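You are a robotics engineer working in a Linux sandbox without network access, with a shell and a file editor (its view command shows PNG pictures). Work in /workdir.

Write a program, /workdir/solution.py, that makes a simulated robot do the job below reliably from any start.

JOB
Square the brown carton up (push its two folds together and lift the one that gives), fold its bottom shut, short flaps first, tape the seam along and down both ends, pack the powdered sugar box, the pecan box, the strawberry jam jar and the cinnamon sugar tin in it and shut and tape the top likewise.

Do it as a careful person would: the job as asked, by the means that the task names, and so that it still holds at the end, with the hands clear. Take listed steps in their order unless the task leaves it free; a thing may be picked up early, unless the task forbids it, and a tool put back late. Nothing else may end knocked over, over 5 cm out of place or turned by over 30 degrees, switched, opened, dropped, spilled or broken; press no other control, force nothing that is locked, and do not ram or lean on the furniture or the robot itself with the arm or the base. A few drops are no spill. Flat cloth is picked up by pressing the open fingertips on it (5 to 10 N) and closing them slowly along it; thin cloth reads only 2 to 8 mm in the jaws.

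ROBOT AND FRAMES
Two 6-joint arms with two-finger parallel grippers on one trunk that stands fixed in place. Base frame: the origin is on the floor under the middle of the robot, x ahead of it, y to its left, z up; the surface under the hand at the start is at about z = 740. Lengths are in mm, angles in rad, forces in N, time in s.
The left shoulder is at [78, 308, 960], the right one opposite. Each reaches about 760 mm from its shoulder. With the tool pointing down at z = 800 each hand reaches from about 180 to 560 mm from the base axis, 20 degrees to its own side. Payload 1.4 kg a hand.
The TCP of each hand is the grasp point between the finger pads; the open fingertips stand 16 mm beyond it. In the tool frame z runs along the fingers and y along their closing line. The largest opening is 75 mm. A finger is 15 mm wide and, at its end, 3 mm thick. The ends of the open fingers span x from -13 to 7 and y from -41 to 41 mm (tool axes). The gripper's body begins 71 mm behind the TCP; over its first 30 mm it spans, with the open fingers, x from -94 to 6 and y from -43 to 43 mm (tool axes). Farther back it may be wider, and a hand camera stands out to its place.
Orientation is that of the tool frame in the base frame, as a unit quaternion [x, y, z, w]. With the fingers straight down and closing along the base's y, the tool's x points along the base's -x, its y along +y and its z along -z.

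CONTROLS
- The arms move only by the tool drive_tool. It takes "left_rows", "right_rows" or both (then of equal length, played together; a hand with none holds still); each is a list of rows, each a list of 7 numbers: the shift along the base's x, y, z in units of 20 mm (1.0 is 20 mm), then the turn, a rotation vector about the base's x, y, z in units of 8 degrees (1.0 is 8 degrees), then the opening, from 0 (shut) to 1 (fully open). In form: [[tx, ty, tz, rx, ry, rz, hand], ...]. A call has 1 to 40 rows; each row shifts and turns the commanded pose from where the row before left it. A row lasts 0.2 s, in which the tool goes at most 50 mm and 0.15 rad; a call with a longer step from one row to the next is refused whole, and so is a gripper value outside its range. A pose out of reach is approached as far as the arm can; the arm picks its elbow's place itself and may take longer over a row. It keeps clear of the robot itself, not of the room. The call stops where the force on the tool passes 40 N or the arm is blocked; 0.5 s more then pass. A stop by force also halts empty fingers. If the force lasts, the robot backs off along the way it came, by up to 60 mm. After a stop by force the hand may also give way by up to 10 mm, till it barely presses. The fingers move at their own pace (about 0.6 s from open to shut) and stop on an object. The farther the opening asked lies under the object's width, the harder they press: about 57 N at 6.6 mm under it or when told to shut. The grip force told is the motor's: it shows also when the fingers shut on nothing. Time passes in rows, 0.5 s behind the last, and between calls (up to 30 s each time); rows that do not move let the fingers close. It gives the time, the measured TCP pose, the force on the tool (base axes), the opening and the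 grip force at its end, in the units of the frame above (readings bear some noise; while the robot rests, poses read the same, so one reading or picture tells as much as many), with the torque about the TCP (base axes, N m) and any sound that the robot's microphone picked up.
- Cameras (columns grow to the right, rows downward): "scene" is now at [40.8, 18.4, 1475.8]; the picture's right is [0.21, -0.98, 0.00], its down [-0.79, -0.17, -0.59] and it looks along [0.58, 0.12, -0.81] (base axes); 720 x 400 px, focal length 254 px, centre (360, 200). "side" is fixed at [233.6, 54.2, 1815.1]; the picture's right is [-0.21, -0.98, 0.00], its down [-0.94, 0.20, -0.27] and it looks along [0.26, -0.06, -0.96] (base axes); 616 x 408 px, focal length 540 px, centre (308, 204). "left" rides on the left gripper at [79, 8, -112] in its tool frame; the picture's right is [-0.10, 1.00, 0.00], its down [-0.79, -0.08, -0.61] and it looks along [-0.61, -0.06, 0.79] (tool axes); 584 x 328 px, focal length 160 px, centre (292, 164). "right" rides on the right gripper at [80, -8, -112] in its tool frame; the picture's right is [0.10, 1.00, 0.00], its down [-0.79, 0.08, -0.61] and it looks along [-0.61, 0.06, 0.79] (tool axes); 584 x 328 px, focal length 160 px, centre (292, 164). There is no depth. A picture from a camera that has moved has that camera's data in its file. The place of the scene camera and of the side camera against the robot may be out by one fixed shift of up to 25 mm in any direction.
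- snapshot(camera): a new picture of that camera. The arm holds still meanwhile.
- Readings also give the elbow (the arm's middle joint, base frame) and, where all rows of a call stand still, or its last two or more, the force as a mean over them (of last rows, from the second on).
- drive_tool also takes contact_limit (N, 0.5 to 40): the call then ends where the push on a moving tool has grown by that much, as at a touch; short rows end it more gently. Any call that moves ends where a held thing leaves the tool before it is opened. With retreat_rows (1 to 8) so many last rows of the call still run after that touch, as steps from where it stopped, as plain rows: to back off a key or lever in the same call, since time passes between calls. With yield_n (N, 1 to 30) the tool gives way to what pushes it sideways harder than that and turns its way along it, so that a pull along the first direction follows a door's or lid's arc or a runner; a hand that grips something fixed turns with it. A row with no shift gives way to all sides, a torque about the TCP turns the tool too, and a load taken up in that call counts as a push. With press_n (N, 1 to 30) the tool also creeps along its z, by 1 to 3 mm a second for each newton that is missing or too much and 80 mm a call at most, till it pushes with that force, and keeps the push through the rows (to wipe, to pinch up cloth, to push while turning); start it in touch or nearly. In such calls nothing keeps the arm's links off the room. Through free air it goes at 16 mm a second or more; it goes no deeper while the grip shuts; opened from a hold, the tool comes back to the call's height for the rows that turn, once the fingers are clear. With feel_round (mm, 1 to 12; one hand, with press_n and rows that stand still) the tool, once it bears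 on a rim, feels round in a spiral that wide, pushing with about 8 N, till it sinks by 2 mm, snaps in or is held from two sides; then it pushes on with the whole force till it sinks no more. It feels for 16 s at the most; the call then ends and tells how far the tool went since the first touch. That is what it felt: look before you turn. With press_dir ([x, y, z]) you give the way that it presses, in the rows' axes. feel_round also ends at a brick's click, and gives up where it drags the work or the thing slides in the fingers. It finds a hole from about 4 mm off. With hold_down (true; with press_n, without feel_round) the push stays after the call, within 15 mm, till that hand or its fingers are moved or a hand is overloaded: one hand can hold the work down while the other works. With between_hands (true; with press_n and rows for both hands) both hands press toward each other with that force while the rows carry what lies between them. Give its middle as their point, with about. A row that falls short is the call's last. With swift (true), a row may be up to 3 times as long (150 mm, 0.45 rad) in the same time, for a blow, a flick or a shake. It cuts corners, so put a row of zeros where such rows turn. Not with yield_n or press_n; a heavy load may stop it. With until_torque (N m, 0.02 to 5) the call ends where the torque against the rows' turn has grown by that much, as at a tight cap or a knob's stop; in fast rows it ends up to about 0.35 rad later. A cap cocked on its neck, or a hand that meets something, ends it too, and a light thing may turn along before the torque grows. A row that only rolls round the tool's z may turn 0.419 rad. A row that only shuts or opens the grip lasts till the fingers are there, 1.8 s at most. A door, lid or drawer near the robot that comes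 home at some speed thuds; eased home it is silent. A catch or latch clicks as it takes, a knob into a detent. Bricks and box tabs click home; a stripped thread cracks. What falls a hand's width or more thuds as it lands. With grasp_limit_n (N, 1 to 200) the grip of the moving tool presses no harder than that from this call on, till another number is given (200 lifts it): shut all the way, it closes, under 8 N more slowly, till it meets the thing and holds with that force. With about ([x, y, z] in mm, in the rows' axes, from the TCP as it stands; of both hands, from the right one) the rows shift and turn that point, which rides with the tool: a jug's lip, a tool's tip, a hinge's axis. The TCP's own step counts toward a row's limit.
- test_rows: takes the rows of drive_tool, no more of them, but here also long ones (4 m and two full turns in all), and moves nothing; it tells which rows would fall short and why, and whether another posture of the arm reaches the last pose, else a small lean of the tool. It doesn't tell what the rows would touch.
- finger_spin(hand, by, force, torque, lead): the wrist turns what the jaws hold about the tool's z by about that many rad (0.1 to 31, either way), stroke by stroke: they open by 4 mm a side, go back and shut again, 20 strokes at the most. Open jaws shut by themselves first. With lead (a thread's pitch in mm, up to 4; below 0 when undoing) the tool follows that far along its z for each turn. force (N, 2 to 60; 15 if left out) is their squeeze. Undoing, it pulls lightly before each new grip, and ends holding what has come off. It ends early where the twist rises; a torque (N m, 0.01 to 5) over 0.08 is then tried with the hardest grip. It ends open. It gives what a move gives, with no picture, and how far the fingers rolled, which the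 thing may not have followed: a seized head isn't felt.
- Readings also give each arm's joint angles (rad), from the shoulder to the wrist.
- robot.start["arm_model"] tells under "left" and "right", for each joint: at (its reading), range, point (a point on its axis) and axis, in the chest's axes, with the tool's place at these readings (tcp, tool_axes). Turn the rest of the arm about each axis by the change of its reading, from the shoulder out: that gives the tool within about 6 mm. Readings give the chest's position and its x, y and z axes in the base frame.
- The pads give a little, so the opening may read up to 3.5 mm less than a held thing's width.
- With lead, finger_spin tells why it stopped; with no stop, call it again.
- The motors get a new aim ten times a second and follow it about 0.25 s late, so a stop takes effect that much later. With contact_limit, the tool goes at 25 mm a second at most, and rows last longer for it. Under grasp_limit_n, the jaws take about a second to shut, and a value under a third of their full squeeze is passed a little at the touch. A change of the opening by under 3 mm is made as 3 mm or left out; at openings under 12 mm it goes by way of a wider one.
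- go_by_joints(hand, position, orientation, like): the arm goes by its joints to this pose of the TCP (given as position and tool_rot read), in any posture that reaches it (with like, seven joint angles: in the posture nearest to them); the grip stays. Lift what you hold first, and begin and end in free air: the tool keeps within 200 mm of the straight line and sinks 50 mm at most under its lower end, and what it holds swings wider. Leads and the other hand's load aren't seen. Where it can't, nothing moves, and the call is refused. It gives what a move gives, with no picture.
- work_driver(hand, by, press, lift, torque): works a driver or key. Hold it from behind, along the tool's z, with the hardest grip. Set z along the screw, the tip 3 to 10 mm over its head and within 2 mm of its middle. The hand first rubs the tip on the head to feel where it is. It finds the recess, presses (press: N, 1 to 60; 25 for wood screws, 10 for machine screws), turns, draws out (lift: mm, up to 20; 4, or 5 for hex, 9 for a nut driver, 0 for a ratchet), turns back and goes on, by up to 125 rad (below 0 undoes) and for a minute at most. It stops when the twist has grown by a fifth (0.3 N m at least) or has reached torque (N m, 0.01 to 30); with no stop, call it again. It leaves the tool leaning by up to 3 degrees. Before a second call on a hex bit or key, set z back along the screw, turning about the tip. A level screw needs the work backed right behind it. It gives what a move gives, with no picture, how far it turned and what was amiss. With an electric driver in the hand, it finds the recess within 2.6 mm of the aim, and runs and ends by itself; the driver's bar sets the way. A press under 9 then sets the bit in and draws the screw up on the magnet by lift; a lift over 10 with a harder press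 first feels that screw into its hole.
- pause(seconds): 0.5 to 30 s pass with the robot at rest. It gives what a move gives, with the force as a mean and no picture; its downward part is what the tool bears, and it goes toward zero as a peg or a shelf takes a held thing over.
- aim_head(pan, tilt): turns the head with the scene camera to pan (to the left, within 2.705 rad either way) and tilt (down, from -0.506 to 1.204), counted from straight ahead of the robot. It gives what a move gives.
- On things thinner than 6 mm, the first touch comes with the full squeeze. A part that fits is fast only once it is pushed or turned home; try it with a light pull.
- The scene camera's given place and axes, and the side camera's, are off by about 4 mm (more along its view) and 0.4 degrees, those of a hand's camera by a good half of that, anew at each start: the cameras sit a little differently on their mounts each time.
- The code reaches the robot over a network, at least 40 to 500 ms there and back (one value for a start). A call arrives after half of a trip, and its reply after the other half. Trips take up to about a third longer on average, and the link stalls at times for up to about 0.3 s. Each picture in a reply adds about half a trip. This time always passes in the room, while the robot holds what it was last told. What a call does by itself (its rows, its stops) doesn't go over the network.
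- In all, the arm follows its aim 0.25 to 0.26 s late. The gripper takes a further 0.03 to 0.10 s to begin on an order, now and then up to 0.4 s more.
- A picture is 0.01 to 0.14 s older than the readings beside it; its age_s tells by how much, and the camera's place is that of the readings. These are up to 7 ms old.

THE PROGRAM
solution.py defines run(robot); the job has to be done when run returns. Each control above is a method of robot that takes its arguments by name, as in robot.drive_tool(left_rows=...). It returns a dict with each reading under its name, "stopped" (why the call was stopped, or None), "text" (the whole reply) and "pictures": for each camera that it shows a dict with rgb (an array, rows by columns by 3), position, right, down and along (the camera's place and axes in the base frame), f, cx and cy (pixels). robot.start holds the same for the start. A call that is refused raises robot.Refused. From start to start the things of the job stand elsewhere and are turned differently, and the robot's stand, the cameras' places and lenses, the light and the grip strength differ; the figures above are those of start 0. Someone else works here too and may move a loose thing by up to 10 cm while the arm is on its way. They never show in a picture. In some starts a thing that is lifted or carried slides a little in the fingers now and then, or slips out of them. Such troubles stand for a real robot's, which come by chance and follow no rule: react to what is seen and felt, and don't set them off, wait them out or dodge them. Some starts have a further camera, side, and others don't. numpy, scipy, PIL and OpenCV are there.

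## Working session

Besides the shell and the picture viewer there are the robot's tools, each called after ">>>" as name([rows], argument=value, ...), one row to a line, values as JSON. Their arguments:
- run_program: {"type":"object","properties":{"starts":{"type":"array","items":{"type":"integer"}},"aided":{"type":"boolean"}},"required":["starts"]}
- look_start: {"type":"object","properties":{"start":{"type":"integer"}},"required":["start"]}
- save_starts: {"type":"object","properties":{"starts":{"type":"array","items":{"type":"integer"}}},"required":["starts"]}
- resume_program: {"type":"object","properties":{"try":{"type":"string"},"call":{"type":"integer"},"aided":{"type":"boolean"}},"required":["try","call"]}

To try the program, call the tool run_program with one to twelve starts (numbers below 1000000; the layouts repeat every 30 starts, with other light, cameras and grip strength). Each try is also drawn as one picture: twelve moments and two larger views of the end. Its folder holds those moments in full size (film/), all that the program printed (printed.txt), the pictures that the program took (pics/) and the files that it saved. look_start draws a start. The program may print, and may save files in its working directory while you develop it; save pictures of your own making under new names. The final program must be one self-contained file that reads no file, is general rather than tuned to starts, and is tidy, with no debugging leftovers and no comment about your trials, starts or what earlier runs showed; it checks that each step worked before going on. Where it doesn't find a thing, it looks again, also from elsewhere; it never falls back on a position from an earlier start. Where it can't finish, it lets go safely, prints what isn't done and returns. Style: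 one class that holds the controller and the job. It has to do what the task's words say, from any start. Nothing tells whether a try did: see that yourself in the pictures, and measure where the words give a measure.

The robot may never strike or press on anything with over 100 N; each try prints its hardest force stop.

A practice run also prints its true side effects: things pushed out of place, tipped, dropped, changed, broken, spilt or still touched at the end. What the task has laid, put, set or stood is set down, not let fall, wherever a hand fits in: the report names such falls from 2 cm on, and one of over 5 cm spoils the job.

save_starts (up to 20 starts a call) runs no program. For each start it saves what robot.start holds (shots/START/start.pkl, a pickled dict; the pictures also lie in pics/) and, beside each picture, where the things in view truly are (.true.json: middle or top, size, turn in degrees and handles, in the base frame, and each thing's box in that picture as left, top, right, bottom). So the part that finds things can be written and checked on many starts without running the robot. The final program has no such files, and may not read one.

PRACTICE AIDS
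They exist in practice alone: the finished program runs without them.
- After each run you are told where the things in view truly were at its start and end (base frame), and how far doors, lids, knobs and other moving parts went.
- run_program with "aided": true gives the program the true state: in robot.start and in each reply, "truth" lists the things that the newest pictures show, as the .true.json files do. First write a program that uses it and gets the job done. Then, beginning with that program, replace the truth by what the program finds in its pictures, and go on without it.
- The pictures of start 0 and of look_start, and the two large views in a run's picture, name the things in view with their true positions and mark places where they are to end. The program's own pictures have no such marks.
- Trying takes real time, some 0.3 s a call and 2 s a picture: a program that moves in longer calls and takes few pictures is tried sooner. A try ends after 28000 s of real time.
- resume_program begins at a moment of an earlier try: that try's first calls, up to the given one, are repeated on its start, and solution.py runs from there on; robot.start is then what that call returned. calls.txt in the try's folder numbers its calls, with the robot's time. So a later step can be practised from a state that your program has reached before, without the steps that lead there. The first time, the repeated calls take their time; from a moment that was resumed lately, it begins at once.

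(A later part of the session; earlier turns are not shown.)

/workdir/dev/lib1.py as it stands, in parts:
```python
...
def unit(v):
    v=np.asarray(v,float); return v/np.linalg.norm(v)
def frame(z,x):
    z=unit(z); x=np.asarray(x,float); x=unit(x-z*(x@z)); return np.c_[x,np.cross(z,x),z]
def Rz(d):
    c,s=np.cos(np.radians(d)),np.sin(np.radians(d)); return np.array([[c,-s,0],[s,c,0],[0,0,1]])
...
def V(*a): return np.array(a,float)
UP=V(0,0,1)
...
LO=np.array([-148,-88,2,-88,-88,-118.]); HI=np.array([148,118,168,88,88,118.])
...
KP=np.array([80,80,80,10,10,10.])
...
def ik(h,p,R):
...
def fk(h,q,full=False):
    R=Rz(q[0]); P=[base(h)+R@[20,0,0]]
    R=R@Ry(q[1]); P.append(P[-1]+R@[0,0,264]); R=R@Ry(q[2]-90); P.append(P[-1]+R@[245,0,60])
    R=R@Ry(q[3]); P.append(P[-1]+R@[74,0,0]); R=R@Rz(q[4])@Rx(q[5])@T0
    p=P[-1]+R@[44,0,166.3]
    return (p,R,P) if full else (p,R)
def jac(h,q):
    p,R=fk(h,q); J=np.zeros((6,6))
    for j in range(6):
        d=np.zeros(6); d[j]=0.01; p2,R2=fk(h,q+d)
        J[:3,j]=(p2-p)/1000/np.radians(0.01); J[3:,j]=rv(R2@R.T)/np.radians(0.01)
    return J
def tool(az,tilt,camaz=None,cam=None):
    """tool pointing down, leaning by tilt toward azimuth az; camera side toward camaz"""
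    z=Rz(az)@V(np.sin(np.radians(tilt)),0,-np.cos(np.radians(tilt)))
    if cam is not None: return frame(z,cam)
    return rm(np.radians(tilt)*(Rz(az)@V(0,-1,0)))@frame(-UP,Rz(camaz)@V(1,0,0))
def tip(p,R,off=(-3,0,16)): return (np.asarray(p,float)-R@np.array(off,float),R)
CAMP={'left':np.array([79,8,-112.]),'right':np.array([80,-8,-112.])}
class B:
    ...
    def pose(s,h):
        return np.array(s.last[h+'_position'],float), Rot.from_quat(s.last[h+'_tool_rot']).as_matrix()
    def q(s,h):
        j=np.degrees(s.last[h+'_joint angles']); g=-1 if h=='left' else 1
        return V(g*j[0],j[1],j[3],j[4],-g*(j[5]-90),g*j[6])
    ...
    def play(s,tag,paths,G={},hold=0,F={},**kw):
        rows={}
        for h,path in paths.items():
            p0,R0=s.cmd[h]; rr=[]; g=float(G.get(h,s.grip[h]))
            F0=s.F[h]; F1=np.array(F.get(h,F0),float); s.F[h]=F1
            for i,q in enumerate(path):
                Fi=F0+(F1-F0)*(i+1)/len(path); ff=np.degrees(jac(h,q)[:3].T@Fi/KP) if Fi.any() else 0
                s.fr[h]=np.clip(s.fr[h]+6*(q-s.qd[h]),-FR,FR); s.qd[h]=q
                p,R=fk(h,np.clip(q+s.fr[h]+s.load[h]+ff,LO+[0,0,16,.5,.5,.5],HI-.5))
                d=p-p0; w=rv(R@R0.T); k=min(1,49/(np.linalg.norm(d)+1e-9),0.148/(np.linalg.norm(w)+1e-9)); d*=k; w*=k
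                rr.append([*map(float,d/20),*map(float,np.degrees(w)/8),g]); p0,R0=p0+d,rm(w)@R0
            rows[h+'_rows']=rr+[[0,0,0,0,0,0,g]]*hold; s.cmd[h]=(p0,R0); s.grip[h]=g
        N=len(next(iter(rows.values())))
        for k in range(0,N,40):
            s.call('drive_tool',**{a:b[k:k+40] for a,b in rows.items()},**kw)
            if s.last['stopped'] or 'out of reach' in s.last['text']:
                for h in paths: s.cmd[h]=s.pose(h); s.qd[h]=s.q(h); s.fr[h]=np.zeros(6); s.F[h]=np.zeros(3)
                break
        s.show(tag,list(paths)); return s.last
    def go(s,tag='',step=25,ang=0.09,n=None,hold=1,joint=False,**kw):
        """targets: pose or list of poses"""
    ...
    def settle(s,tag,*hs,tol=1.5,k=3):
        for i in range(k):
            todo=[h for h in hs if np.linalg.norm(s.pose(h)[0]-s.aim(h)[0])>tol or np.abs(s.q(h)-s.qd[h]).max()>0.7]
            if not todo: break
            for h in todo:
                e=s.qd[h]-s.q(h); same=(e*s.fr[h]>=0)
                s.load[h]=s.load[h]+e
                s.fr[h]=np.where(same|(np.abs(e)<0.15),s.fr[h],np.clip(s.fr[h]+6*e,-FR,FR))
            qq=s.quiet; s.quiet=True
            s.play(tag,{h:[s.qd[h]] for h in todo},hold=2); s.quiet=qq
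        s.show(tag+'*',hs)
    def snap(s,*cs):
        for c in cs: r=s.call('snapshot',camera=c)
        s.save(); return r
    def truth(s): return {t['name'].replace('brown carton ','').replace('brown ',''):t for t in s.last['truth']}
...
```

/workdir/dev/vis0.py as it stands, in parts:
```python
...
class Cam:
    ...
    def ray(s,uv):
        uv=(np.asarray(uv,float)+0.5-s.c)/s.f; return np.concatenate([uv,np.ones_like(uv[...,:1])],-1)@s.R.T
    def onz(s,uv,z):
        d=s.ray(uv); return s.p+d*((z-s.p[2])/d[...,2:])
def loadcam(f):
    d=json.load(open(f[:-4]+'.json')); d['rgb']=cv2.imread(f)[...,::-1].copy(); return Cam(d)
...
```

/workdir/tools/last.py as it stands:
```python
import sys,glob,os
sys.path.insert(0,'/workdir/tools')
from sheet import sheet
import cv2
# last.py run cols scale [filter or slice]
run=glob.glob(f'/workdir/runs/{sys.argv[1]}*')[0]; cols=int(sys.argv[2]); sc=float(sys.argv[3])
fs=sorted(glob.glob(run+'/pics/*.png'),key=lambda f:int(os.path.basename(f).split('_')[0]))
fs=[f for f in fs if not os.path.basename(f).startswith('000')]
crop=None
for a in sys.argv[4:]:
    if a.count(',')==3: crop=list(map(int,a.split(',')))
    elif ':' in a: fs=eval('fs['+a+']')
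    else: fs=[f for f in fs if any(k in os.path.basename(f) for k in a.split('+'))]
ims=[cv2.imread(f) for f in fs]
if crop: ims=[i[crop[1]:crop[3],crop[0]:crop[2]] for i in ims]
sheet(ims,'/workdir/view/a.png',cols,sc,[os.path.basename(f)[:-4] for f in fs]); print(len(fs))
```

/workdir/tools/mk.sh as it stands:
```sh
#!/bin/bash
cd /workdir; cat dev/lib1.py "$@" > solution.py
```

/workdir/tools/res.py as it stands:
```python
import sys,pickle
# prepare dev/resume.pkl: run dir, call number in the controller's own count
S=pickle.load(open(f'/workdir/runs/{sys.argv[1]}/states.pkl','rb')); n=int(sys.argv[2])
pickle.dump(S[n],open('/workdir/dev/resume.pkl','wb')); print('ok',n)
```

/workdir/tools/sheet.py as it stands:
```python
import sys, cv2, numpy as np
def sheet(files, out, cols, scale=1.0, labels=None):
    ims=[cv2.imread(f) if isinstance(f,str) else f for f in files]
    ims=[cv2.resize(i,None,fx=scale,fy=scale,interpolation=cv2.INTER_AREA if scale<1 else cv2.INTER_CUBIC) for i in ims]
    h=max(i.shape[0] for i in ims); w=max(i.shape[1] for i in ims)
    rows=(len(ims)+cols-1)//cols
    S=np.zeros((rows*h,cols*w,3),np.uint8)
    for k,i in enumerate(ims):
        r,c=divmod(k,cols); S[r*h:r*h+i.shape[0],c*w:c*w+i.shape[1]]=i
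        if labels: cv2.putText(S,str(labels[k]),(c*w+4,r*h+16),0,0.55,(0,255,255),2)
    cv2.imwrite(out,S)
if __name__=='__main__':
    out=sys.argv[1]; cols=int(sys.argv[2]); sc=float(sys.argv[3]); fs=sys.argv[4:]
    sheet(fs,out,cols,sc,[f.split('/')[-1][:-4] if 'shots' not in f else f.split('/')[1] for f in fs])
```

View /workdir/view/a.png

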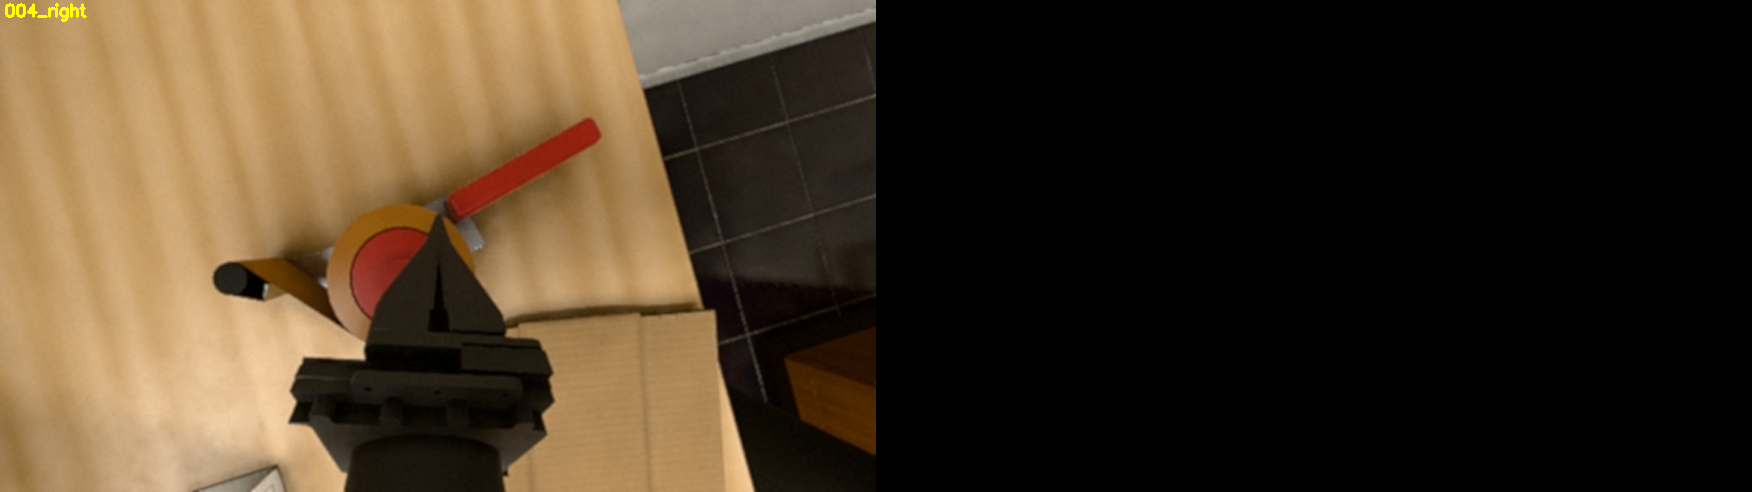

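```bash
cd /workdir && cat >> dev/lib1.py <<'EOF'
def look(h,pos,at,up):
    a=unit(V(*at)-V(*pos)); Rc=frame(a,up); s=1 if h=='right' else -1
    Rt=Rc@frame(V(-0.61,0.06*s,0.79),V(0.79,-0.08*s,0.61)).T
    return V(*pos)-Rt@CAMP[h],Rt
EOF
python3 - <<'EOF'
exec(open('/workdir/dev/lib1.py').read()); exec(open('/workdir/dev/vis0.py').read())
c=loadcam('/workdir/runs/025_start0/pics/004_right.png')
O=V(509,-581,740);C=Rz(13)
for n,uv,z in [('roller',(232,277),56),('rollc',(400,275),56),('h0',(455,208),43),('h1',(594,127),43),('h1a',(588,118),43),('h1b',(601,137),43),('blade',(265,293),56),('rolltop',(400,204),55),('plate',(483,245),4),('plate2',(440,200),4)]:
    print(n,(c.onz(V(*uv)/1.5,740+z)-O)@C)
EOF
```

```text
roller [144.2 -55.2  56. ]
rollc [35.3  6.8 56. ]
h0 [-26.5 -16.7  43. ]
h1 [-152.9  -16.2   43. ]
h1a [-152.4  -24.7   43. ]
h1b [-153.6   -6.7   43. ]
blade [128.9 -32.4  56. ]
rolltop [  8.8 -38.7  55. ]
plate [-36.8  23.4   4. ]
plate2 [-23.2 -34.4   4. ]
```

```bash
cd /workdir && cat > dev/e9.py <<'EOF'
def run(robot):
    b=B(robot); g=b.truth()['red tape gun']
    O=V(*g['centre'][:2],740); C=Rz(g['yaw']); P=lambda x,y,z: O+C@V(x,y,z)
    R=frame(-UP,C@V(1,0,0)); H=V(-70,-17,29)
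    print(ik('right',P(*H),R))
    b.go('up',right=(P(*H)+V(-30,30,110),R),joint=True)
    b.go('dn',right=(P(*H)+V(0,0,45),R)); b.settle('s','right')
    b.go('dn',right=(P(*H),R),step=10); b.settle('s','right')
    b.snap('right')
    b.go('grip',gr=0,n=4)
    b.go('lift',right=(P(*H)+V(-10,10,100),R),step=10); b.snap('right'); print(b.truth().get('red tape gun'))
    b.mem['G']=(R.T@C,R.T@(O-P(*H)))
    # show: tool pointing left, roller down
    R2=frame(Rz(50)@V(1,0,0),-UP+Rz(50)@V(0,-1,0)*0.3); p2=V(470,-120,1080)
    print(ik('right',p2,R2))
    b.go('show',right=[(V(400,-450,950),tool(0,30,camaz=90)),(p2,R2)],joint=True); b.snap('scene'); print(b.truth().get('red tape gun'))
    G=lambda x,y,z: b.pose('right')[0]+b.pose('right')[1]@(b.mem['G'][0]@V(x,y,z)+b.mem['G'][1])
    print('roller',G(143,-52,29))
EOF
tools/mk.sh dev/e9.py
```

```text
(no output)
```

>>> run_program(starts=[0], aided=true)

```text
start 0: the program ran to its end; ended at 34 s after 16 calls; force stops 0; side effects: gc gun is still touched; picture: runs/026_start0/film.png
truly, at the start (base frame, mm): brown carton middle [454.0, -240.0, 742.0], turned -102.0 degrees; powdered sugar box middle [575.0, 171.0, 762.0], turned -152.0 degrees; brown carton inside top [405.0, -230.0, 813.0], turned -102.0 degrees; pecan box middle [491.0, 125.0, 760.0], turned -152.0 degrees; strawberry jam jar middle [622.0, 85.0, 766.0], turned -152.0 degrees; cinnamon sugar tin middle [538.0, 39.0, 764.0], turned -152.0 degrees; brown carton front bottom flap middle [364.0, -221.0, 742.0], turned to 0.0 degrees (shut 90.0, open 0.0); brown carton left bottom flap middle [374.0, -193.0, 748.0], turned to 0.0 degrees (shut 90.0, open 0.0); brown carton back bottom flap middle [335.0, -358.0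, 751.0], turned to 0.0 degrees (shut 90.0, open 0.0); brown carton left wall middle [460.0, -211.0, 748.0], turned to 2.0 degrees (shut 90.0, open 0.0); brown carton back wall middle [424.0, -377.0, 751.0], turned to 178.0 degrees (shut 90.0, open 0.0); brown carton left top flap middle [545.0, -229.0, 748.0], turned to 0.0 degrees (shut 90.0, open 0.0); brown carton front top flap middle [543.0, -260.0, 742.0], turned to 0.0 degrees (shut 90.0, open 0.0); yellow napkin middle [486.0, 499.0, 764.0], its own corners [[453.0, 529.0, 741.0], [474.0, 381.0, 745.0], [515.0, 525.0, 799.0], [494.0, 623.0, 729.0]], 22% lying open; brown carton back top flap middle [514.0, -396.0, 751.0], turned to 0.0 degrees (shut 90.0, open 0.0); red tape gun middle [509.0, -581.0, 769.0], turned 13.0 degrees
truly, at the end (base frame, mm): brown carton middle [446.0, -224.0, 742.0], turned -102.0 degrees; powdered sugar box middle [575.0, 171.0, 762.0], turned -152.0 degrees; brown carton inside top [398.0, -214.0, 813.0], turned -102.0 degrees; pecan box middle [491.0, 125.0, 760.0], turned -152.0 degrees; strawberry jam jar middle [622.0, 85.0, 766.0], turned -152.0 degrees; cinnamon sugar tin middle [538.0, 39.0, 764.0], turned -152.0 degrees; red tape gun middle [431.0, -100.0, 979.0], turned 154.0 degrees; yellow napkin middle [486.0, 499.0, 764.0], its own corners [[453.0, 529.0, 741.0], [474.0, 381.0, 745.0], [515.0, 525.0, 799.0], [494.0, 623.0, 729.0]], 22% lying open; brown carton left wall middle [452.0, -195.0, 748.0], turned to 2.0 degrees (shut 90.0, open 0.0); brown carton left bottom flap middle [367.0, -177.0, 748.0], turned to 0.0 degrees (shut 90.0, open 0.0); brown carton left top flap middle [538.0, -213.0, 748.0], turned to 0.0 degrees (shut 90.0, open 0.0); brown carton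 front bottom flap middle [357.0, -205.0, 742.0], turned to 0.0 degrees (shut 90.0, open 0.0); brown carton front top flap middle [535.0, -243.0, 742.0], turned to 0.1 degrees (shut 90.0, open 0.0); toppings tray middle [556.0, 106.0, 746.0], turned -152.0 degrees; brown carton back wall middle [417.0, -361.0, 751.0], turned to 178.0 degrees (shut 90.0, open 0.0); brown carton back bottom flap middle [328.0, -342.0, 751.0], turned to 0.0 degrees (shut 90.0, open 0.0)
truly, parts that move: brown carton front bottom flap turns from 90 (shut) to 0 (open) degrees: 0 at the start, 0 to 0 on the way, 0 at the end; brown carton left bottom flap turns from 90 (shut) to 0 (open) degrees: 0 at the start, 0 to 0 on the way, 0 at the end; brown carton back bottom flap turns from 90 (shut) to 0 (open) degrees: 0 at the start, 0 to 0 on the way, 0 at the end; brown carton left wall turns from 90 (shut) to 0 (open) degrees: 2 at the start, 2 to 2 on the way, 2 at the end; brown carton back wall turns from 90 (shut) to 0 (open) degrees: 178 at the start, 178 to 178 on the way, 178 at the end; brown carton left top flap turns from 90 (shut) to 0 (open) degrees: 0 at the start, 0 to 0 on the way, 0 at the end; brown carton front top flap turns from 90 (shut) to 0 (open) degrees: 0 at the start, 0 to 0.1 on the way, 0.1 at the end; brown carton back top flap turns from 90 (shut) to 0 (open) degrees: 0 at the start, 0 to 0.1 on the way, 0.1 at the end
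(array([-43.4,  55.8,  71.1,  53.1,   0. , 123.6]), np.float64(-5.5968490665642605))
   !! unreachable up right [ 414.6 -583.3  879. ] [-43.2  37.5  77.7  64.8   0.  123.8] -5.75513153016459
#1 up r t7 p [ 411.7 -578.4  881.2] e [-2.8  4.8  2.2] dq [-0.1 -0.8  0.7 -0.5 -0.1 -7.3] F [-6.   6.4  0.4] w 75.1 
   !! unreachable dn right [ 444.6 -613.3  814. ] [-43.4  51.9  67.7  60.4   0.  123.6] -5.5968490665642605
#2 dn r t9 p [ 442.6 -608.6  815.6] e [-2.   4.7  1.6] dq [-0.1 -0.6  0.7 -0.6 -0.1 -7.2] F [-7.8  8.3  1.3] w 75.1 
#5 s* r t13 p [ 444.4 -610.5  816.8] e [-0.2  2.8  2.8] dq [ 0.   0.1 -0.8  0.4 -0.1 -6.7] F [-3.8  3.3 -1.3] w 75.1 
   !! unreachable dn right [ 444.6 -613.3  769. ] [-43.4  55.8  71.1  53.1   0.  123.6] -5.5968490665642605
#6 dn r t14 p [ 443.  -609.6  771.8] e [-1.6  3.7  2.8] dq [-0.1 -0.6  0.4 -0.3 -0.  -6.7] F [ 0.7 -0.6  1.7] w 75.1 
#9 s* r t18 p [ 445.6 -610.9  769.8] e [1.  2.4 0.8] dq [ 0.   0.5 -1.1  0.3 -0.  -6.7] F [-1.4  1.  -1.8] w 75.1 
   !! unreachable grip right [ 444.6 -613.3  769. ] [-43.4  55.8  71.1  53.1   0.  123.6] -5.5968490665642605
#11 grip r t20 p [ 446.4 -614.6  770.7] e [ 1.9 -1.4  1.6] dq [-0.1  0.4 -1.1 -0.2 -0.4 -6.3] F [-0.6 -0.3  0.1] w 21.8 
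   !! unreachable lift right [ 434.6 -603.3  869. ] [-43.4  45.   67.3  67.7   0.  123.6] -5.64634040236642
#12 lift r t23 p [ 422.2 -595.3  845.6] e [-12.4   8.  -23.4] dq [ 0.2  2.5  0.5  0.8 -2.1 -6.1] F [ 0.1 -0.6 -8.2] w 21.8 
{'name': 'red tape gun', 'centre': [476.0, -552.0, 841.0], 'size': [307.0, 125.0, 58.0], 'yaw': 21.0, 'tilt': 6, 'foot_top_z': [797.0, 885.0], 'handles': [[395.0, -601.0, 847.0]]}
(array([ 11.7,  -5.6, 132.9, -37.3,  38.3, -16.7]), np.float64(35.14672038100363))
#15 show r t34 p [ 444.5  -98.5 1052.3] e [-25.4  21.5 -27.8] dq [ 0.4  1.7  0.1  5.  -0.2 39.9] F [ 6.9  0.7 -3.2] w 21.8 
{'name': 'red tape gun', 'centre': [431.0, -100.0, 979.0], 'size': [307.0, 125.0, 58.0], 'yaw': 154.0, 'tilt': 83, 'foot_top_z': [812.0, 1147.0], 'handles': [[459.0, -109.0, 1070.0]]}
roller [334.6 -28.5 880.2]
```

```bash
cd /workdir && python3 tools/last.py 026 2 1.0
```

```text
3
```

View /workdir/view/a.png

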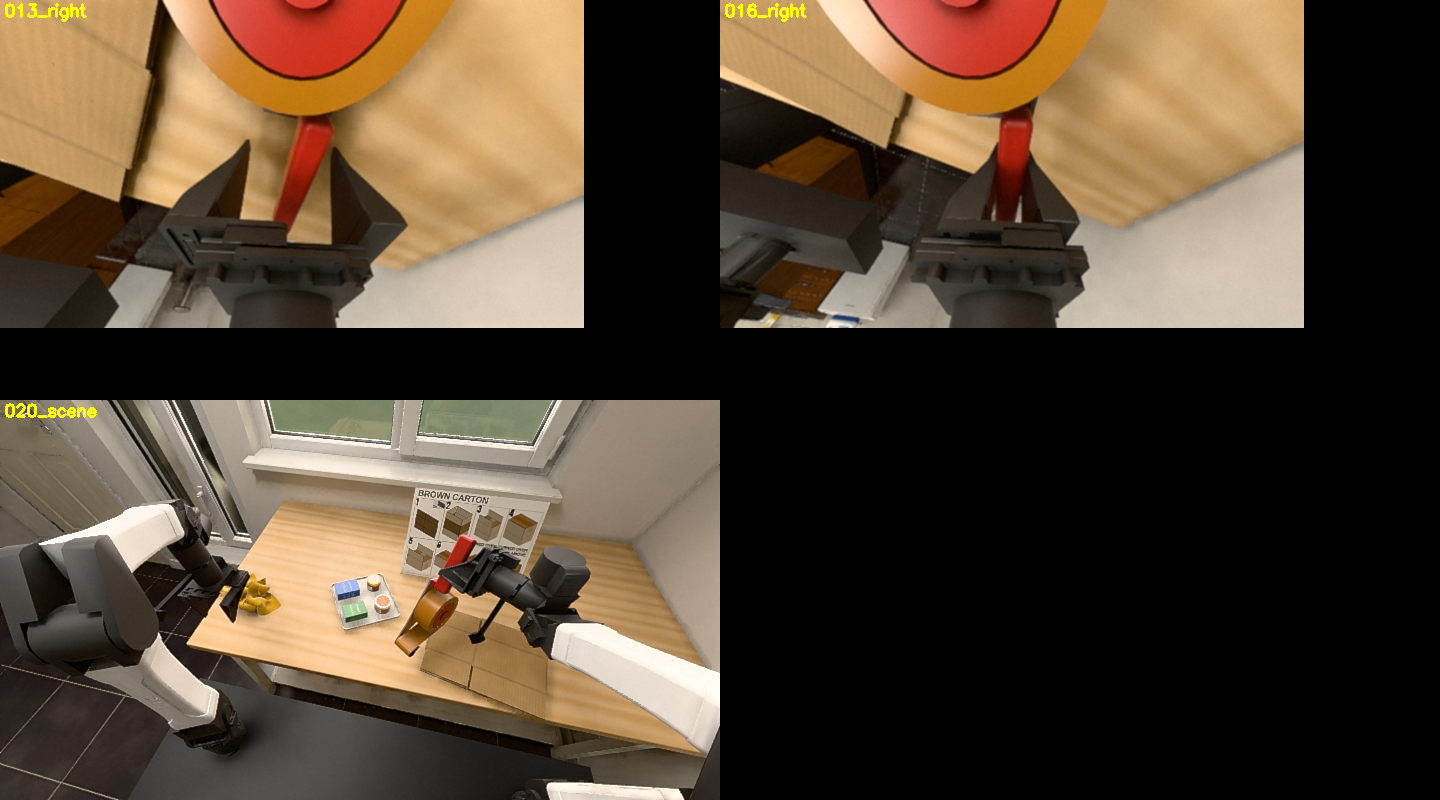

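```bash
cd /workdir && python3 tools/res.py 026_start0 16 && cat > dev/e10.py <<'EOF'
def run(robot):
    b=B(robot); b.load['right'][5]=0; b.quiet=True
    R=frame(-UP,Rz(100)@V(1,0,0))
    b.go('m',right=(V(400,-200,860),R),joint=True); b.settle('s','right')
    G=lambda x,y,z: b.pose('right')[0]+b.pose('right')[1]@(b.mem['G'][0]@V(x,y,z)+b.mem['G'][1])
    print('roller',G(143,-52,29))
    for off in [(0,0,150),(20,70,120),(80,60,90),(-10,110,70),(110,0,50)]:
        pos=G(135,-45,40)+b.pose('right')[1]@b.mem['G'][0]@V(*off); best=None
        for a in range(0,360,15):
          for lead in (20,30):
            d=unit(G(135,-45,40)-pos); up=unit(np.cross(d,Rz(a)@V(1,0,0.01)))
            p,Rl=look('left',pos,pos+d*np.cos(np.radians(lead))-up*np.sin(np.radians(lead)),up); q,m=ik('left',p,Rl)
            pts=[p+Rl@V(*x) for x in [(0,0,16),(-94,43,-71),(-94,-43,-71),(-44,0,-160)]]
            cl=min(min(np.linalg.norm(x-G(*g))-r for g,r in [((143,-52,29),45),((85,-20,29),45),((33,8,29),75),((-70,-17,120),100)]) for x in pts)
            m=min(m,cl/2,(min(x[2] for x in pts)-810)/2)
            if best is None or m>best[0]: best=(m,p,Rl)
        print(best[0])
        if best[0]>0:
            b.go('l',left=(best[1]+V(-40,80,40),best[2]),joint=True,gl=0); b.go('l',left=best[1:]); b.snap('left'); b.go('l',left=(best[1]+V(-40,80,40),best[2]))
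EOF
tools/mk.sh dev/e10.py
```

```text
ok 16
```

>>> resume_program(try="runs/026_start0", call=16, aided=true)

```text
start 0: the program ran to its end; ended at 85 s after 23 calls; force stops 0; side effects: gc gun is still touched; picture: runs/027_start0/film.png
truly, at the start (base frame, mm): brown carton middle [454.0, -240.0, 742.0], turned -102.0 degrees; powdered sugar box middle [575.0, 171.0, 762.0], turned -152.0 degrees; brown carton inside top [405.0, -230.0, 813.0], turned -102.0 degrees; pecan box middle [491.0, 125.0, 760.0], turned -152.0 degrees; strawberry jam jar middle [622.0, 85.0, 766.0], turned -152.0 degrees; cinnamon sugar tin middle [538.0, 39.0, 764.0], turned -152.0 degrees; brown carton front bottom flap middle [364.0, -221.0, 742.0], turned to 0.0 degrees (shut 90.0, open 0.0); brown carton left bottom flap middle [374.0, -193.0, 748.0], turned to 0.0 degrees (shut 90.0, open 0.0); brown carton back bottom flap middle [335.0, -358.0, 751.0], turned to 0.0 degrees (shut 90.0, open 0.0); brown carton left wall middle [460.0, -211.0, 748.0], turned to 2.0 degrees (shut 90.0, open 0.0); brown carton back wall middle [424.0, -377.0, 751.0], turned to 178.0 degrees (shut 90.0, open 0.0); brown carton left top flap middle [545.0, -229.0, 748.0], turned to 0.0 degrees (shut 90.0, open 0.0); brown carton front top flap middle [543.0, -260.0, 742.0], turned to 0.0 degrees (shut 90.0, open 0.0); yellow napkin middle [486.0, 499.0, 764.0], its own corners [[453.0, 529.0, 741.0], [474.0, 381.0, 745.0], [515.0, 525.0, 799.0], [494.0, 623.0, 729.0]], 22% lying open; brown carton back top flap middle [514.0, -396.0, 751.0], turned to 0.0 degrees (shut 90.0, open 0.0); red tape gun middle [509.0, -581.0, 769.0], turned 13.0 degrees
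truly, at the end (base frame, mm): brown carton middle [446.0, -224.0, 742.0], turned -102.0 degrees; powdered sugar box middle [575.0, 171.0, 762.0], turned -152.0 degrees; brown carton inside top [398.0, -214.0, 813.0], turned -102.0 degrees; pecan box middle [491.0, 125.0, 760.0], turned -152.0 degrees; strawberry jam jar middle [622.0, 85.0, 766.0], turned -152.0 degrees; cinnamon sugar tin middle [538.0, 39.0, 764.0], turned -152.0 degrees; red tape gun middle [375.0, -143.0, 865.0], turned 101.0 degrees; brown carton left bottom flap middle [367.0, -177.0, 748.0], turned to 0.0 degrees (shut 90.0, open 0.0); brown carton left wall middle [452.0, -195.0, 748.0], turned to 2.0 degrees (shut 90.0, open 0.0); brown carton front bottom flap middle [357.0, -205.0, 742.0], turned to 0.0 degrees (shut 90.0, open 0.0); brown carton left top flap middle [538.0, -213.0, 748.0], turned to 0.0 degrees (shut 90.0, open 0.0); brown carton front top flap middle [535.0, -243.0, 742.0], turned to 0.1 degrees (shut 90.0, open 0.0); brown carton back bottom flap middle [328.0, -342.0, 751.0], turned to 0.0 degrees (shut 90.0, open 0.0); brown carton back wall middle [417.0, -361.0, 751.0], turned to 178.0 degrees (shut 90.0, open 0.0); brown carton back top flap middle [506.0, -380.0, 750.0], turned to 0.1 degrees (shut 90.0, open 0.0); toppings tray middle [556.0, 106.0, 746.0], turned -152.0 degrees
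truly, parts that move: brown carton front bottom flap turns from 90 (shut) to 0 (open) degrees: 0 at the start, 0 to 0 on the way, 0 at the end; brown carton left bottom flap turns from 90 (shut) to 0 (open) degrees: 0 at the start, 0 to 0 on the way, 0 at the end; brown carton back bottom flap turns from 90 (shut) to 0 (open) degrees: 0 at the start, 0 to 0 on the way, 0 at the end; brown carton left wall turns from 90 (shut) to 0 (open) degrees: 2 at the start, 2 to 2 on the way, 2 at the end; brown carton back wall turns from 90 (shut) to 0 (open) degrees: 178 at the start, 178 to 178 on the way, 178 at the end; brown carton left top flap turns from 90 (shut) to 0 (open) degrees: 0 at the start, 0 to 0 on the way, 0 at the end; brown carton front top flap turns from 90 (shut) to 0 (open) degrees: 0 at the start, 0 to 0.1 on the way, 0.1 at the end; brown carton back top flap turns from 90 (shut) to 0 (open) degrees: 0 at the start, 0 to 0.1 on the way, 0.1 at the end
roller [398.3  15.3 858.3]
8.515209174828616
11.731350544691075
13.413694147678434
12.300023022184973
14.303557577140971
```

```bash
cd /workdir && ls runs/027*/pics | grep png; python3 tools/last.py 027 2 2.6 left 150,0,430,190
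```

```text
021_scene.png
029_left.png
034_left.png
039_left.png
044_left.png
049_left.png
5
```

View /workdir/view/a.png

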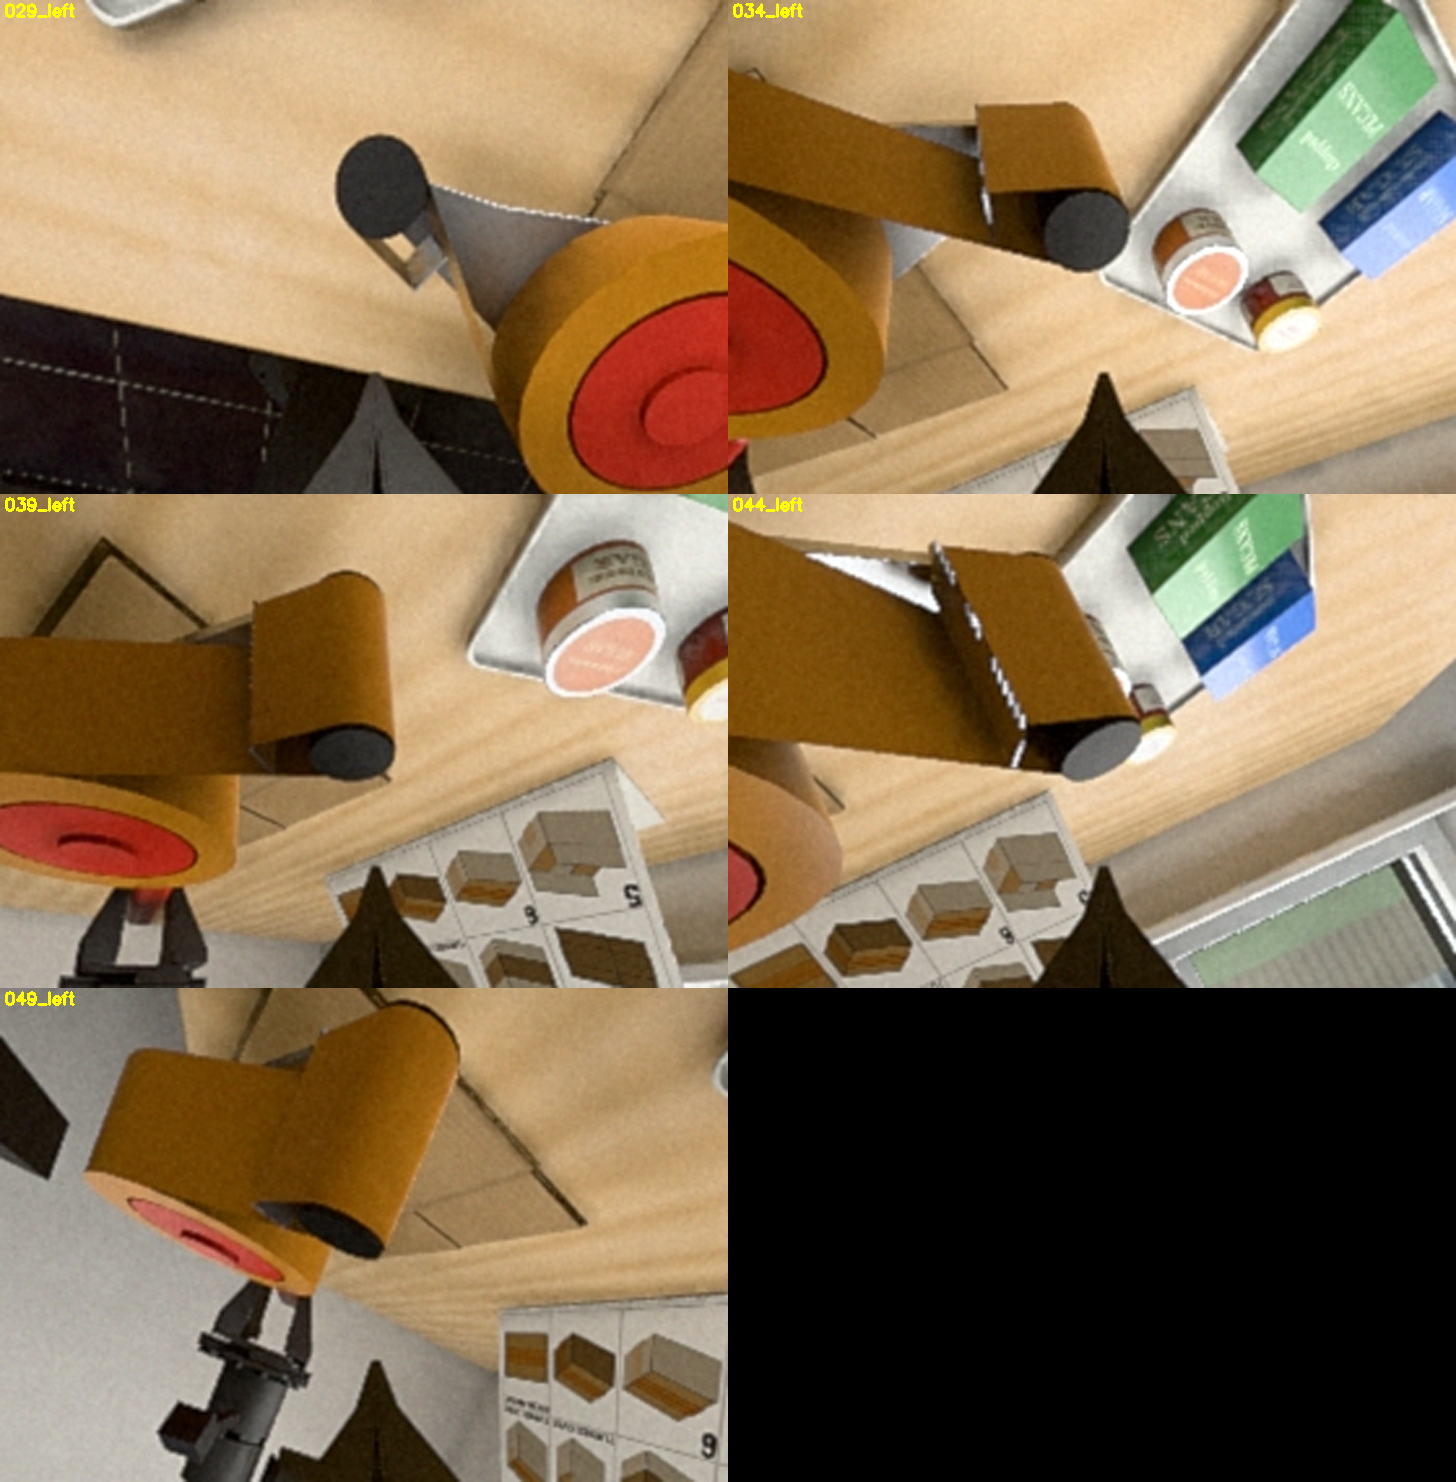

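```bash
cd /workdir && python3 - <<'EOF'
exec(open('/workdir/dev/lib1.py').read()); exec(open('/workdir/dev/vis0.py').read())
d='/workdir/runs/027_start0/pics/'
cams={k:loadcam(d+f'0{k}_left.png') for k in (29,34,39,44,49)}
off={29:(0,0),34:(728,0),39:(0,494),44:(728,494),49:(0,988)}
def tri(obs):
    A=np.zeros((3,3));b=np.zeros(3)
    for k,uv in obs.items():
        c=cams[k]; r=unit(c.ray((V(*uv)-off[k])/2.6+V(150,0)-0.5)); M=np.eye(3)-np.outer(r,r); A+=M;b+=M@c.p
    return np.linalg.solve(A,b)
ro=tri({29:(381,183),34:(1086,230),39:(352,752),44:(1100,749)})
bl=tri({29:(417,288),34:(988,193),39:(251,746),44:(1025,724)})
bl2=tri({29:(445,262),34:(993,226),39:(272,772),44:(1016,768)})
bb=tri({34:(978,105),39:(254,602),44:(935,543)})
hub=tri({29:(700,413),39:(105,850),49:(213,1246)})
ax=unit(bl-bb); x=unit(ro-hub); C=frame(ax,x)
for n,p in [('ro',ro),('bl',bl),('bl2',bl2),('bb',bb),('hub',hub)]: print(n,p,Rz(-29)@((p-ro)@C))
EOF
```

```text
ro [394.4   1.1 891.5] [0. 0. 0.]
bl [372.  -16.  891.8] [-11.1  25.9  -0.1]
bl2 [380.8 -20.6 893.8] [-17.9  18.4   1.4]
bb [373.4 -18.9 842.1] [-11.1  25.9 -49.9]
hub [ 362.1 -119.9  893.4] [-109.5   60.7   -4.2]
```

```bash
cd /workdir
python3 - <<'EOF'
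import re
s=open('/workdir/dev/lib1.py').read()
old="""Fi=F0+(F1-F0)*(i+1)/len(path); ff=np.degrees(jac(h,q)[:3].T@Fi/KP) if Fi.any() else 0"""
new="""Fi=F0+(F1-F0)*(i+1)/len(path); ff=0
                W=s.mem.get('W'+h)
                if Fi.any() or W:
                    Rq=fk(h,q)[1]; w=np.r_[Fi,np.cross(Rq@s.mem.get('at'+h,V(0,0,0)),Fi)/1000]
                    if W: w=w+np.r_[UP*W[0],np.cross(Rq@W[1],UP*W[0])/1000]
                    ff=np.degrees(jac(h,q).T@w/KP)"""
assert old in s
s=s.replace(old,new)
s=s.replace("e=s.qd[h]-s.q(h); same","e=np.clip(s.qd[h],LO+1,HI-1)-s.q(h); same")
open('/workdir/dev/lib1.py','w').write(s)
EOF
python3 tools/res.py 026_start0 16 && cat > dev/e10.py <<'EOF'
def run(robot):
    b=B(robot); b.load['right'][:]=0
    GR,Gp=b.mem['G']; gt=lambda *x: GR@V(*x)+Gp
    b.mem['Wright']=(5.0,gt(15,0,25)); b.mem['atright']=gt(143,-52,29)
    d=Rz(150)@V(1,0,0)
    def gun(p,phi):
        gx=-UP*np.cos(np.radians(phi))+d*np.sin(np.radians(phi)); gz=np.cross(-UP,-d)
        R=frame(gz,gx)@GR.T
        return V(*p)-R@gt(143,-52,29),R
    S=V(430,-45,751)
    print(ik('right',*gun(S,0)),ik('right',*gun(S+d*90,45)))
    def ro():
        p,R=b.pose('right'); print('    roller',p+R@gt(143,-52,29), b.truth().get('red tape gun',{}).get('centre'))
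    Lp=look('left',V(330,130,900),V(400,20,700),V(0.3,-1,0.3)); print(ik('left',*Lp))
    b.go('m',right=gun(S+UP*40,0),left=tip(V(390,130,800),tool(-50,25,camaz=-100)),gl=0,joint=True); ro()
    b.settle('s','right'); ro()
    b.go('dn',right=gun(S,0),step=8); ro()
    b.go('pr',fr=-UP*6,n=3); ro(); b.snap('left')
    for k in (30,60,90):
        b.go(f'r{k}',right=gun(S+d*k,0),step=6); ro()
    b.snap('left','scene')
    b.go('up',right=gun(S+d*90+UP*40,0),fr=(0,0,0),step=6); ro(); b.snap('left')
EOF
tools/mk.sh dev/e10.py
```

```text
ok 16
```

>>> resume_program(try="runs/026_start0", call=16, aided=true)

```text
start 0: the program ran to its end; ended at 54 s after 14 calls; force stops 0; side effects: gc gun is still touched; picture: runs/028_start0/film.png
truly, at the start (base frame, mm): brown carton middle [454.0, -240.0, 742.0], turned -102.0 degrees; powdered sugar box middle [575.0, 171.0, 762.0], turned -152.0 degrees; brown carton inside top [405.0, -230.0, 813.0], turned -102.0 degrees; pecan box middle [491.0, 125.0, 760.0], turned -152.0 degrees; strawberry jam jar middle [622.0, 85.0, 766.0], turned -152.0 degrees; cinnamon sugar tin middle [538.0, 39.0, 764.0], turned -152.0 degrees; brown carton front bottom flap middle [364.0, -221.0, 742.0], turned to 0.0 degrees (shut 90.0, open 0.0); brown carton left bottom flap middle [374.0, -193.0, 748.0], turned to 0.0 degrees (shut 90.0, open 0.0); brown carton back bottom flap middle [335.0, -358.0, 751.0], turned to 0.0 degrees (shut 90.0, open 0.0); brown carton left wall middle [460.0, -211.0, 748.0], turned to 2.0 degrees (shut 90.0, open 0.0); brown carton back wall middle [424.0, -377.0, 751.0], turned to 178.0 degrees (shut 90.0, open 0.0); brown carton left top flap middle [545.0, -229.0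, 748.0], turned to 0.0 degrees (shut 90.0, open 0.0); brown carton front top flap middle [543.0, -260.0, 742.0], turned to 0.0 degrees (shut 90.0, open 0.0); yellow napkin middle [486.0, 499.0, 764.0], its own corners [[453.0, 529.0, 741.0], [474.0, 381.0, 745.0], [515.0, 525.0, 799.0], [494.0, 623.0, 729.0]], 22% lying open; brown carton back top flap middle [514.0, -396.0, 751.0], turned to 0.0 degrees (shut 90.0, open 0.0); red tape gun middle [509.0, -581.0, 769.0], turned 13.0 degrees
truly, at the end (base frame, mm): powdered sugar box middle [575.0, 171.0, 762.0], turned -152.0 degrees; brown carton inside top [398.0, -214.0, 813.0], turned -102.0 degrees; pecan box middle [491.0, 125.0, 760.0], turned -152.0 degrees; strawberry jam jar middle [622.0, 85.0, 766.0], turned -152.0 degrees; cinnamon sugar tin middle [538.0, 39.0, 764.0], turned -152.0 degrees; red tape gun middle [402.0, -34.0, 926.0], turned -87.0 degrees; toppings tray middle [556.0, 106.0, 746.0], turned -152.0 degrees; brown carton left bottom flap middle [367.0, -177.0, 748.0], turned to 0.0 degrees (shut 90.0, open 0.0); brown carton left wall middle [452.0, -195.0, 748.0], turned to 2.0 degrees (shut 90.0, open 0.0); brown carton front bottom flap middle [357.0, -205.0, 742.0], turned to 0.0 degrees (shut 90.0, open 0.0); brown carton left top flap middle [538.0, -213.0, 748.0], turned to 0.0 degrees (shut 90.0, open 0.0); yellow napkin middle [486.0, 499.0, 764.0], its own corners [[453.0, 529.0, 741.0], [474.0, 381.0, 745.0], [515.0, 525.0, 799.0], [494.0, 623.0, 729.0]], 22% lying open; brown carton back bottom flap middle [328.0, -342.0, 751.0], turned to 0.0 degrees (shut 90.0, open 0.0); brown carton back wall middle [417.0, -361.0, 751.0], turned to 178.0 degrees (shut 90.0, open 0.0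); brown carton back top flap middle [506.0, -380.0, 750.0], turned to 0.1 degrees (shut 90.0, open 0.0)
truly, parts that move: brown carton front bottom flap turns from 90 (shut) to 0 (open) degrees: 0 at the start, 0 to 0 on the way, 0 at the end; brown carton left bottom flap turns from 90 (shut) to 0 (open) degrees: 0 at the start, 0 to 0 on the way, 0 at the end; brown carton back bottom flap turns from 90 (shut) to 0 (open) degrees: 0 at the start, 0 to 0 on the way, 0 at the end; brown carton left wall turns from 90 (shut) to 0 (open) degrees: 2 at the start, 2 to 2 on the way, 2 at the end; brown carton back wall turns from 90 (shut) to 0 (open) degrees: 178 at the start, 178 to 178 on the way, 178 at the end; brown carton left top flap turns from 90 (shut) to 0 (open) degrees: 0 at the start, 0 to 0 on the way, 0 at the end; brown carton front top flap turns from 90 (shut) to 0 (open) degrees: 0 at the start, 0 to 0 on the way, 0 at the end; brown carton back top flap turns from 90 (shut) to 0 (open) degrees: 0 at the start, 0 to 0.1 on the way, 0.1 at the end
(array([ 16.4,  18.8, 138. , -66.9,  43.6,  -0. ]), np.float64(21.107309194654505)) (array([  7.7,  47.5, 122.3, -79.7,  52.3,  45. ]), np.float64(8.263083372287468))
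(array([ -17.5,   61.5,  144.9,  -87.1,  -46.2, -154.5]), np.float64(-36.50686599669416))
#17 m l t38 p [381.8 132.8 814.1] e [-3.1  0.4 -1.3] dq [ 0.1 -0.   0.2  0.3 -0.4  0.6] F [1.4 1.  3.8] w 0.0 
#17 m r t38 p [ 462.5  -62.5 1012.5] e [2.3 0.  8.4] dq [-0.2 -0.3 -0.4 -0.9  0.   0.2] F [ 0.4 -0.7  0.6] w 21.8 
    roller [437.5 -42.6 799. ] [482.0, -77.0, 941.0]
#20 s* r t42 p [ 458.4  -61.4 1001.8] e [-1.8  1.1 -2.3] dq [0.2 0.  0.2 0.2 0.  0.1] F [-5.6 -2.5 -2.4] w 21.8 
    roller [426.4 -44.3 789. ] [475.0, -76.0, 930.0]
#21 dn r t44 p [459.3 -60.6 965.4] e [-1.   1.9  1.3] dq [ 0.3 -0.6 -0.4  1.4  0.  -0.2] F [ 0.8 -0.3  1. ] w 21.8 
    roller [427.6 -44.  752.5] [477.0, -76.0, 894.0]
#22 pr r t46 p [458.9 -60.3 963.9] e [-1.3  2.2 -0.2] dq [ 0.3 -0.2 -0.   0.5  0.  -0.1] F [ 0.6 -0.6  5.9] w 21.8 
    roller [427.7 -43.4 751. ] [477.0, -76.0, 894.0]
#24 r30 r t48 p [438.7 -48.6 966.1] e [ 4.4 -1.1  2. ] dq [-0.2  0.7 -0.4 -1.4 -0.3 -0.7] F [ 7.2  1.1 -0.5] w 21.8 
    roller [414.8 -30.8 752.3] [459.0, -64.0, 895.0]
#25 r60 r t49 p [412.  -32.4 966.9] e [3.7 0.1 2.8] dq [-0.2  0.6 -0.4 -1.   0.1 -0.9] F [ 5.6  1.1 -0.7] w 21.8 
    roller [387.8 -15.2 753.1] [432.0, -48.0, 895.0]
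#26 r90 r t51 p [385.9 -17.3 967.6] e [3.6 0.2 3.5] dq [-0.   0.6 -0.2 -1.7 -0.2 -1.1] F [ 4.8  1.  -3.2] w 21.8 
    roller [363.5   0.6 753.7] [407.0, -33.0, 896.0]
#29 up r t54 p [ 383.9  -17.5 1000.1] e [ 1.6  0.  -3.9] dq [ 0.   0.7  0.1 -0.4 -0.2 -1.1] F [  0.3  -0.9 -10.1] w 21.8 
    roller [355.8  -2.5 786.6] [402.0, -34.0, 926.0]
```

```bash
cd /workdir && python3 tools/last.py 028 2 1.0 -4:
```

```text
4
```

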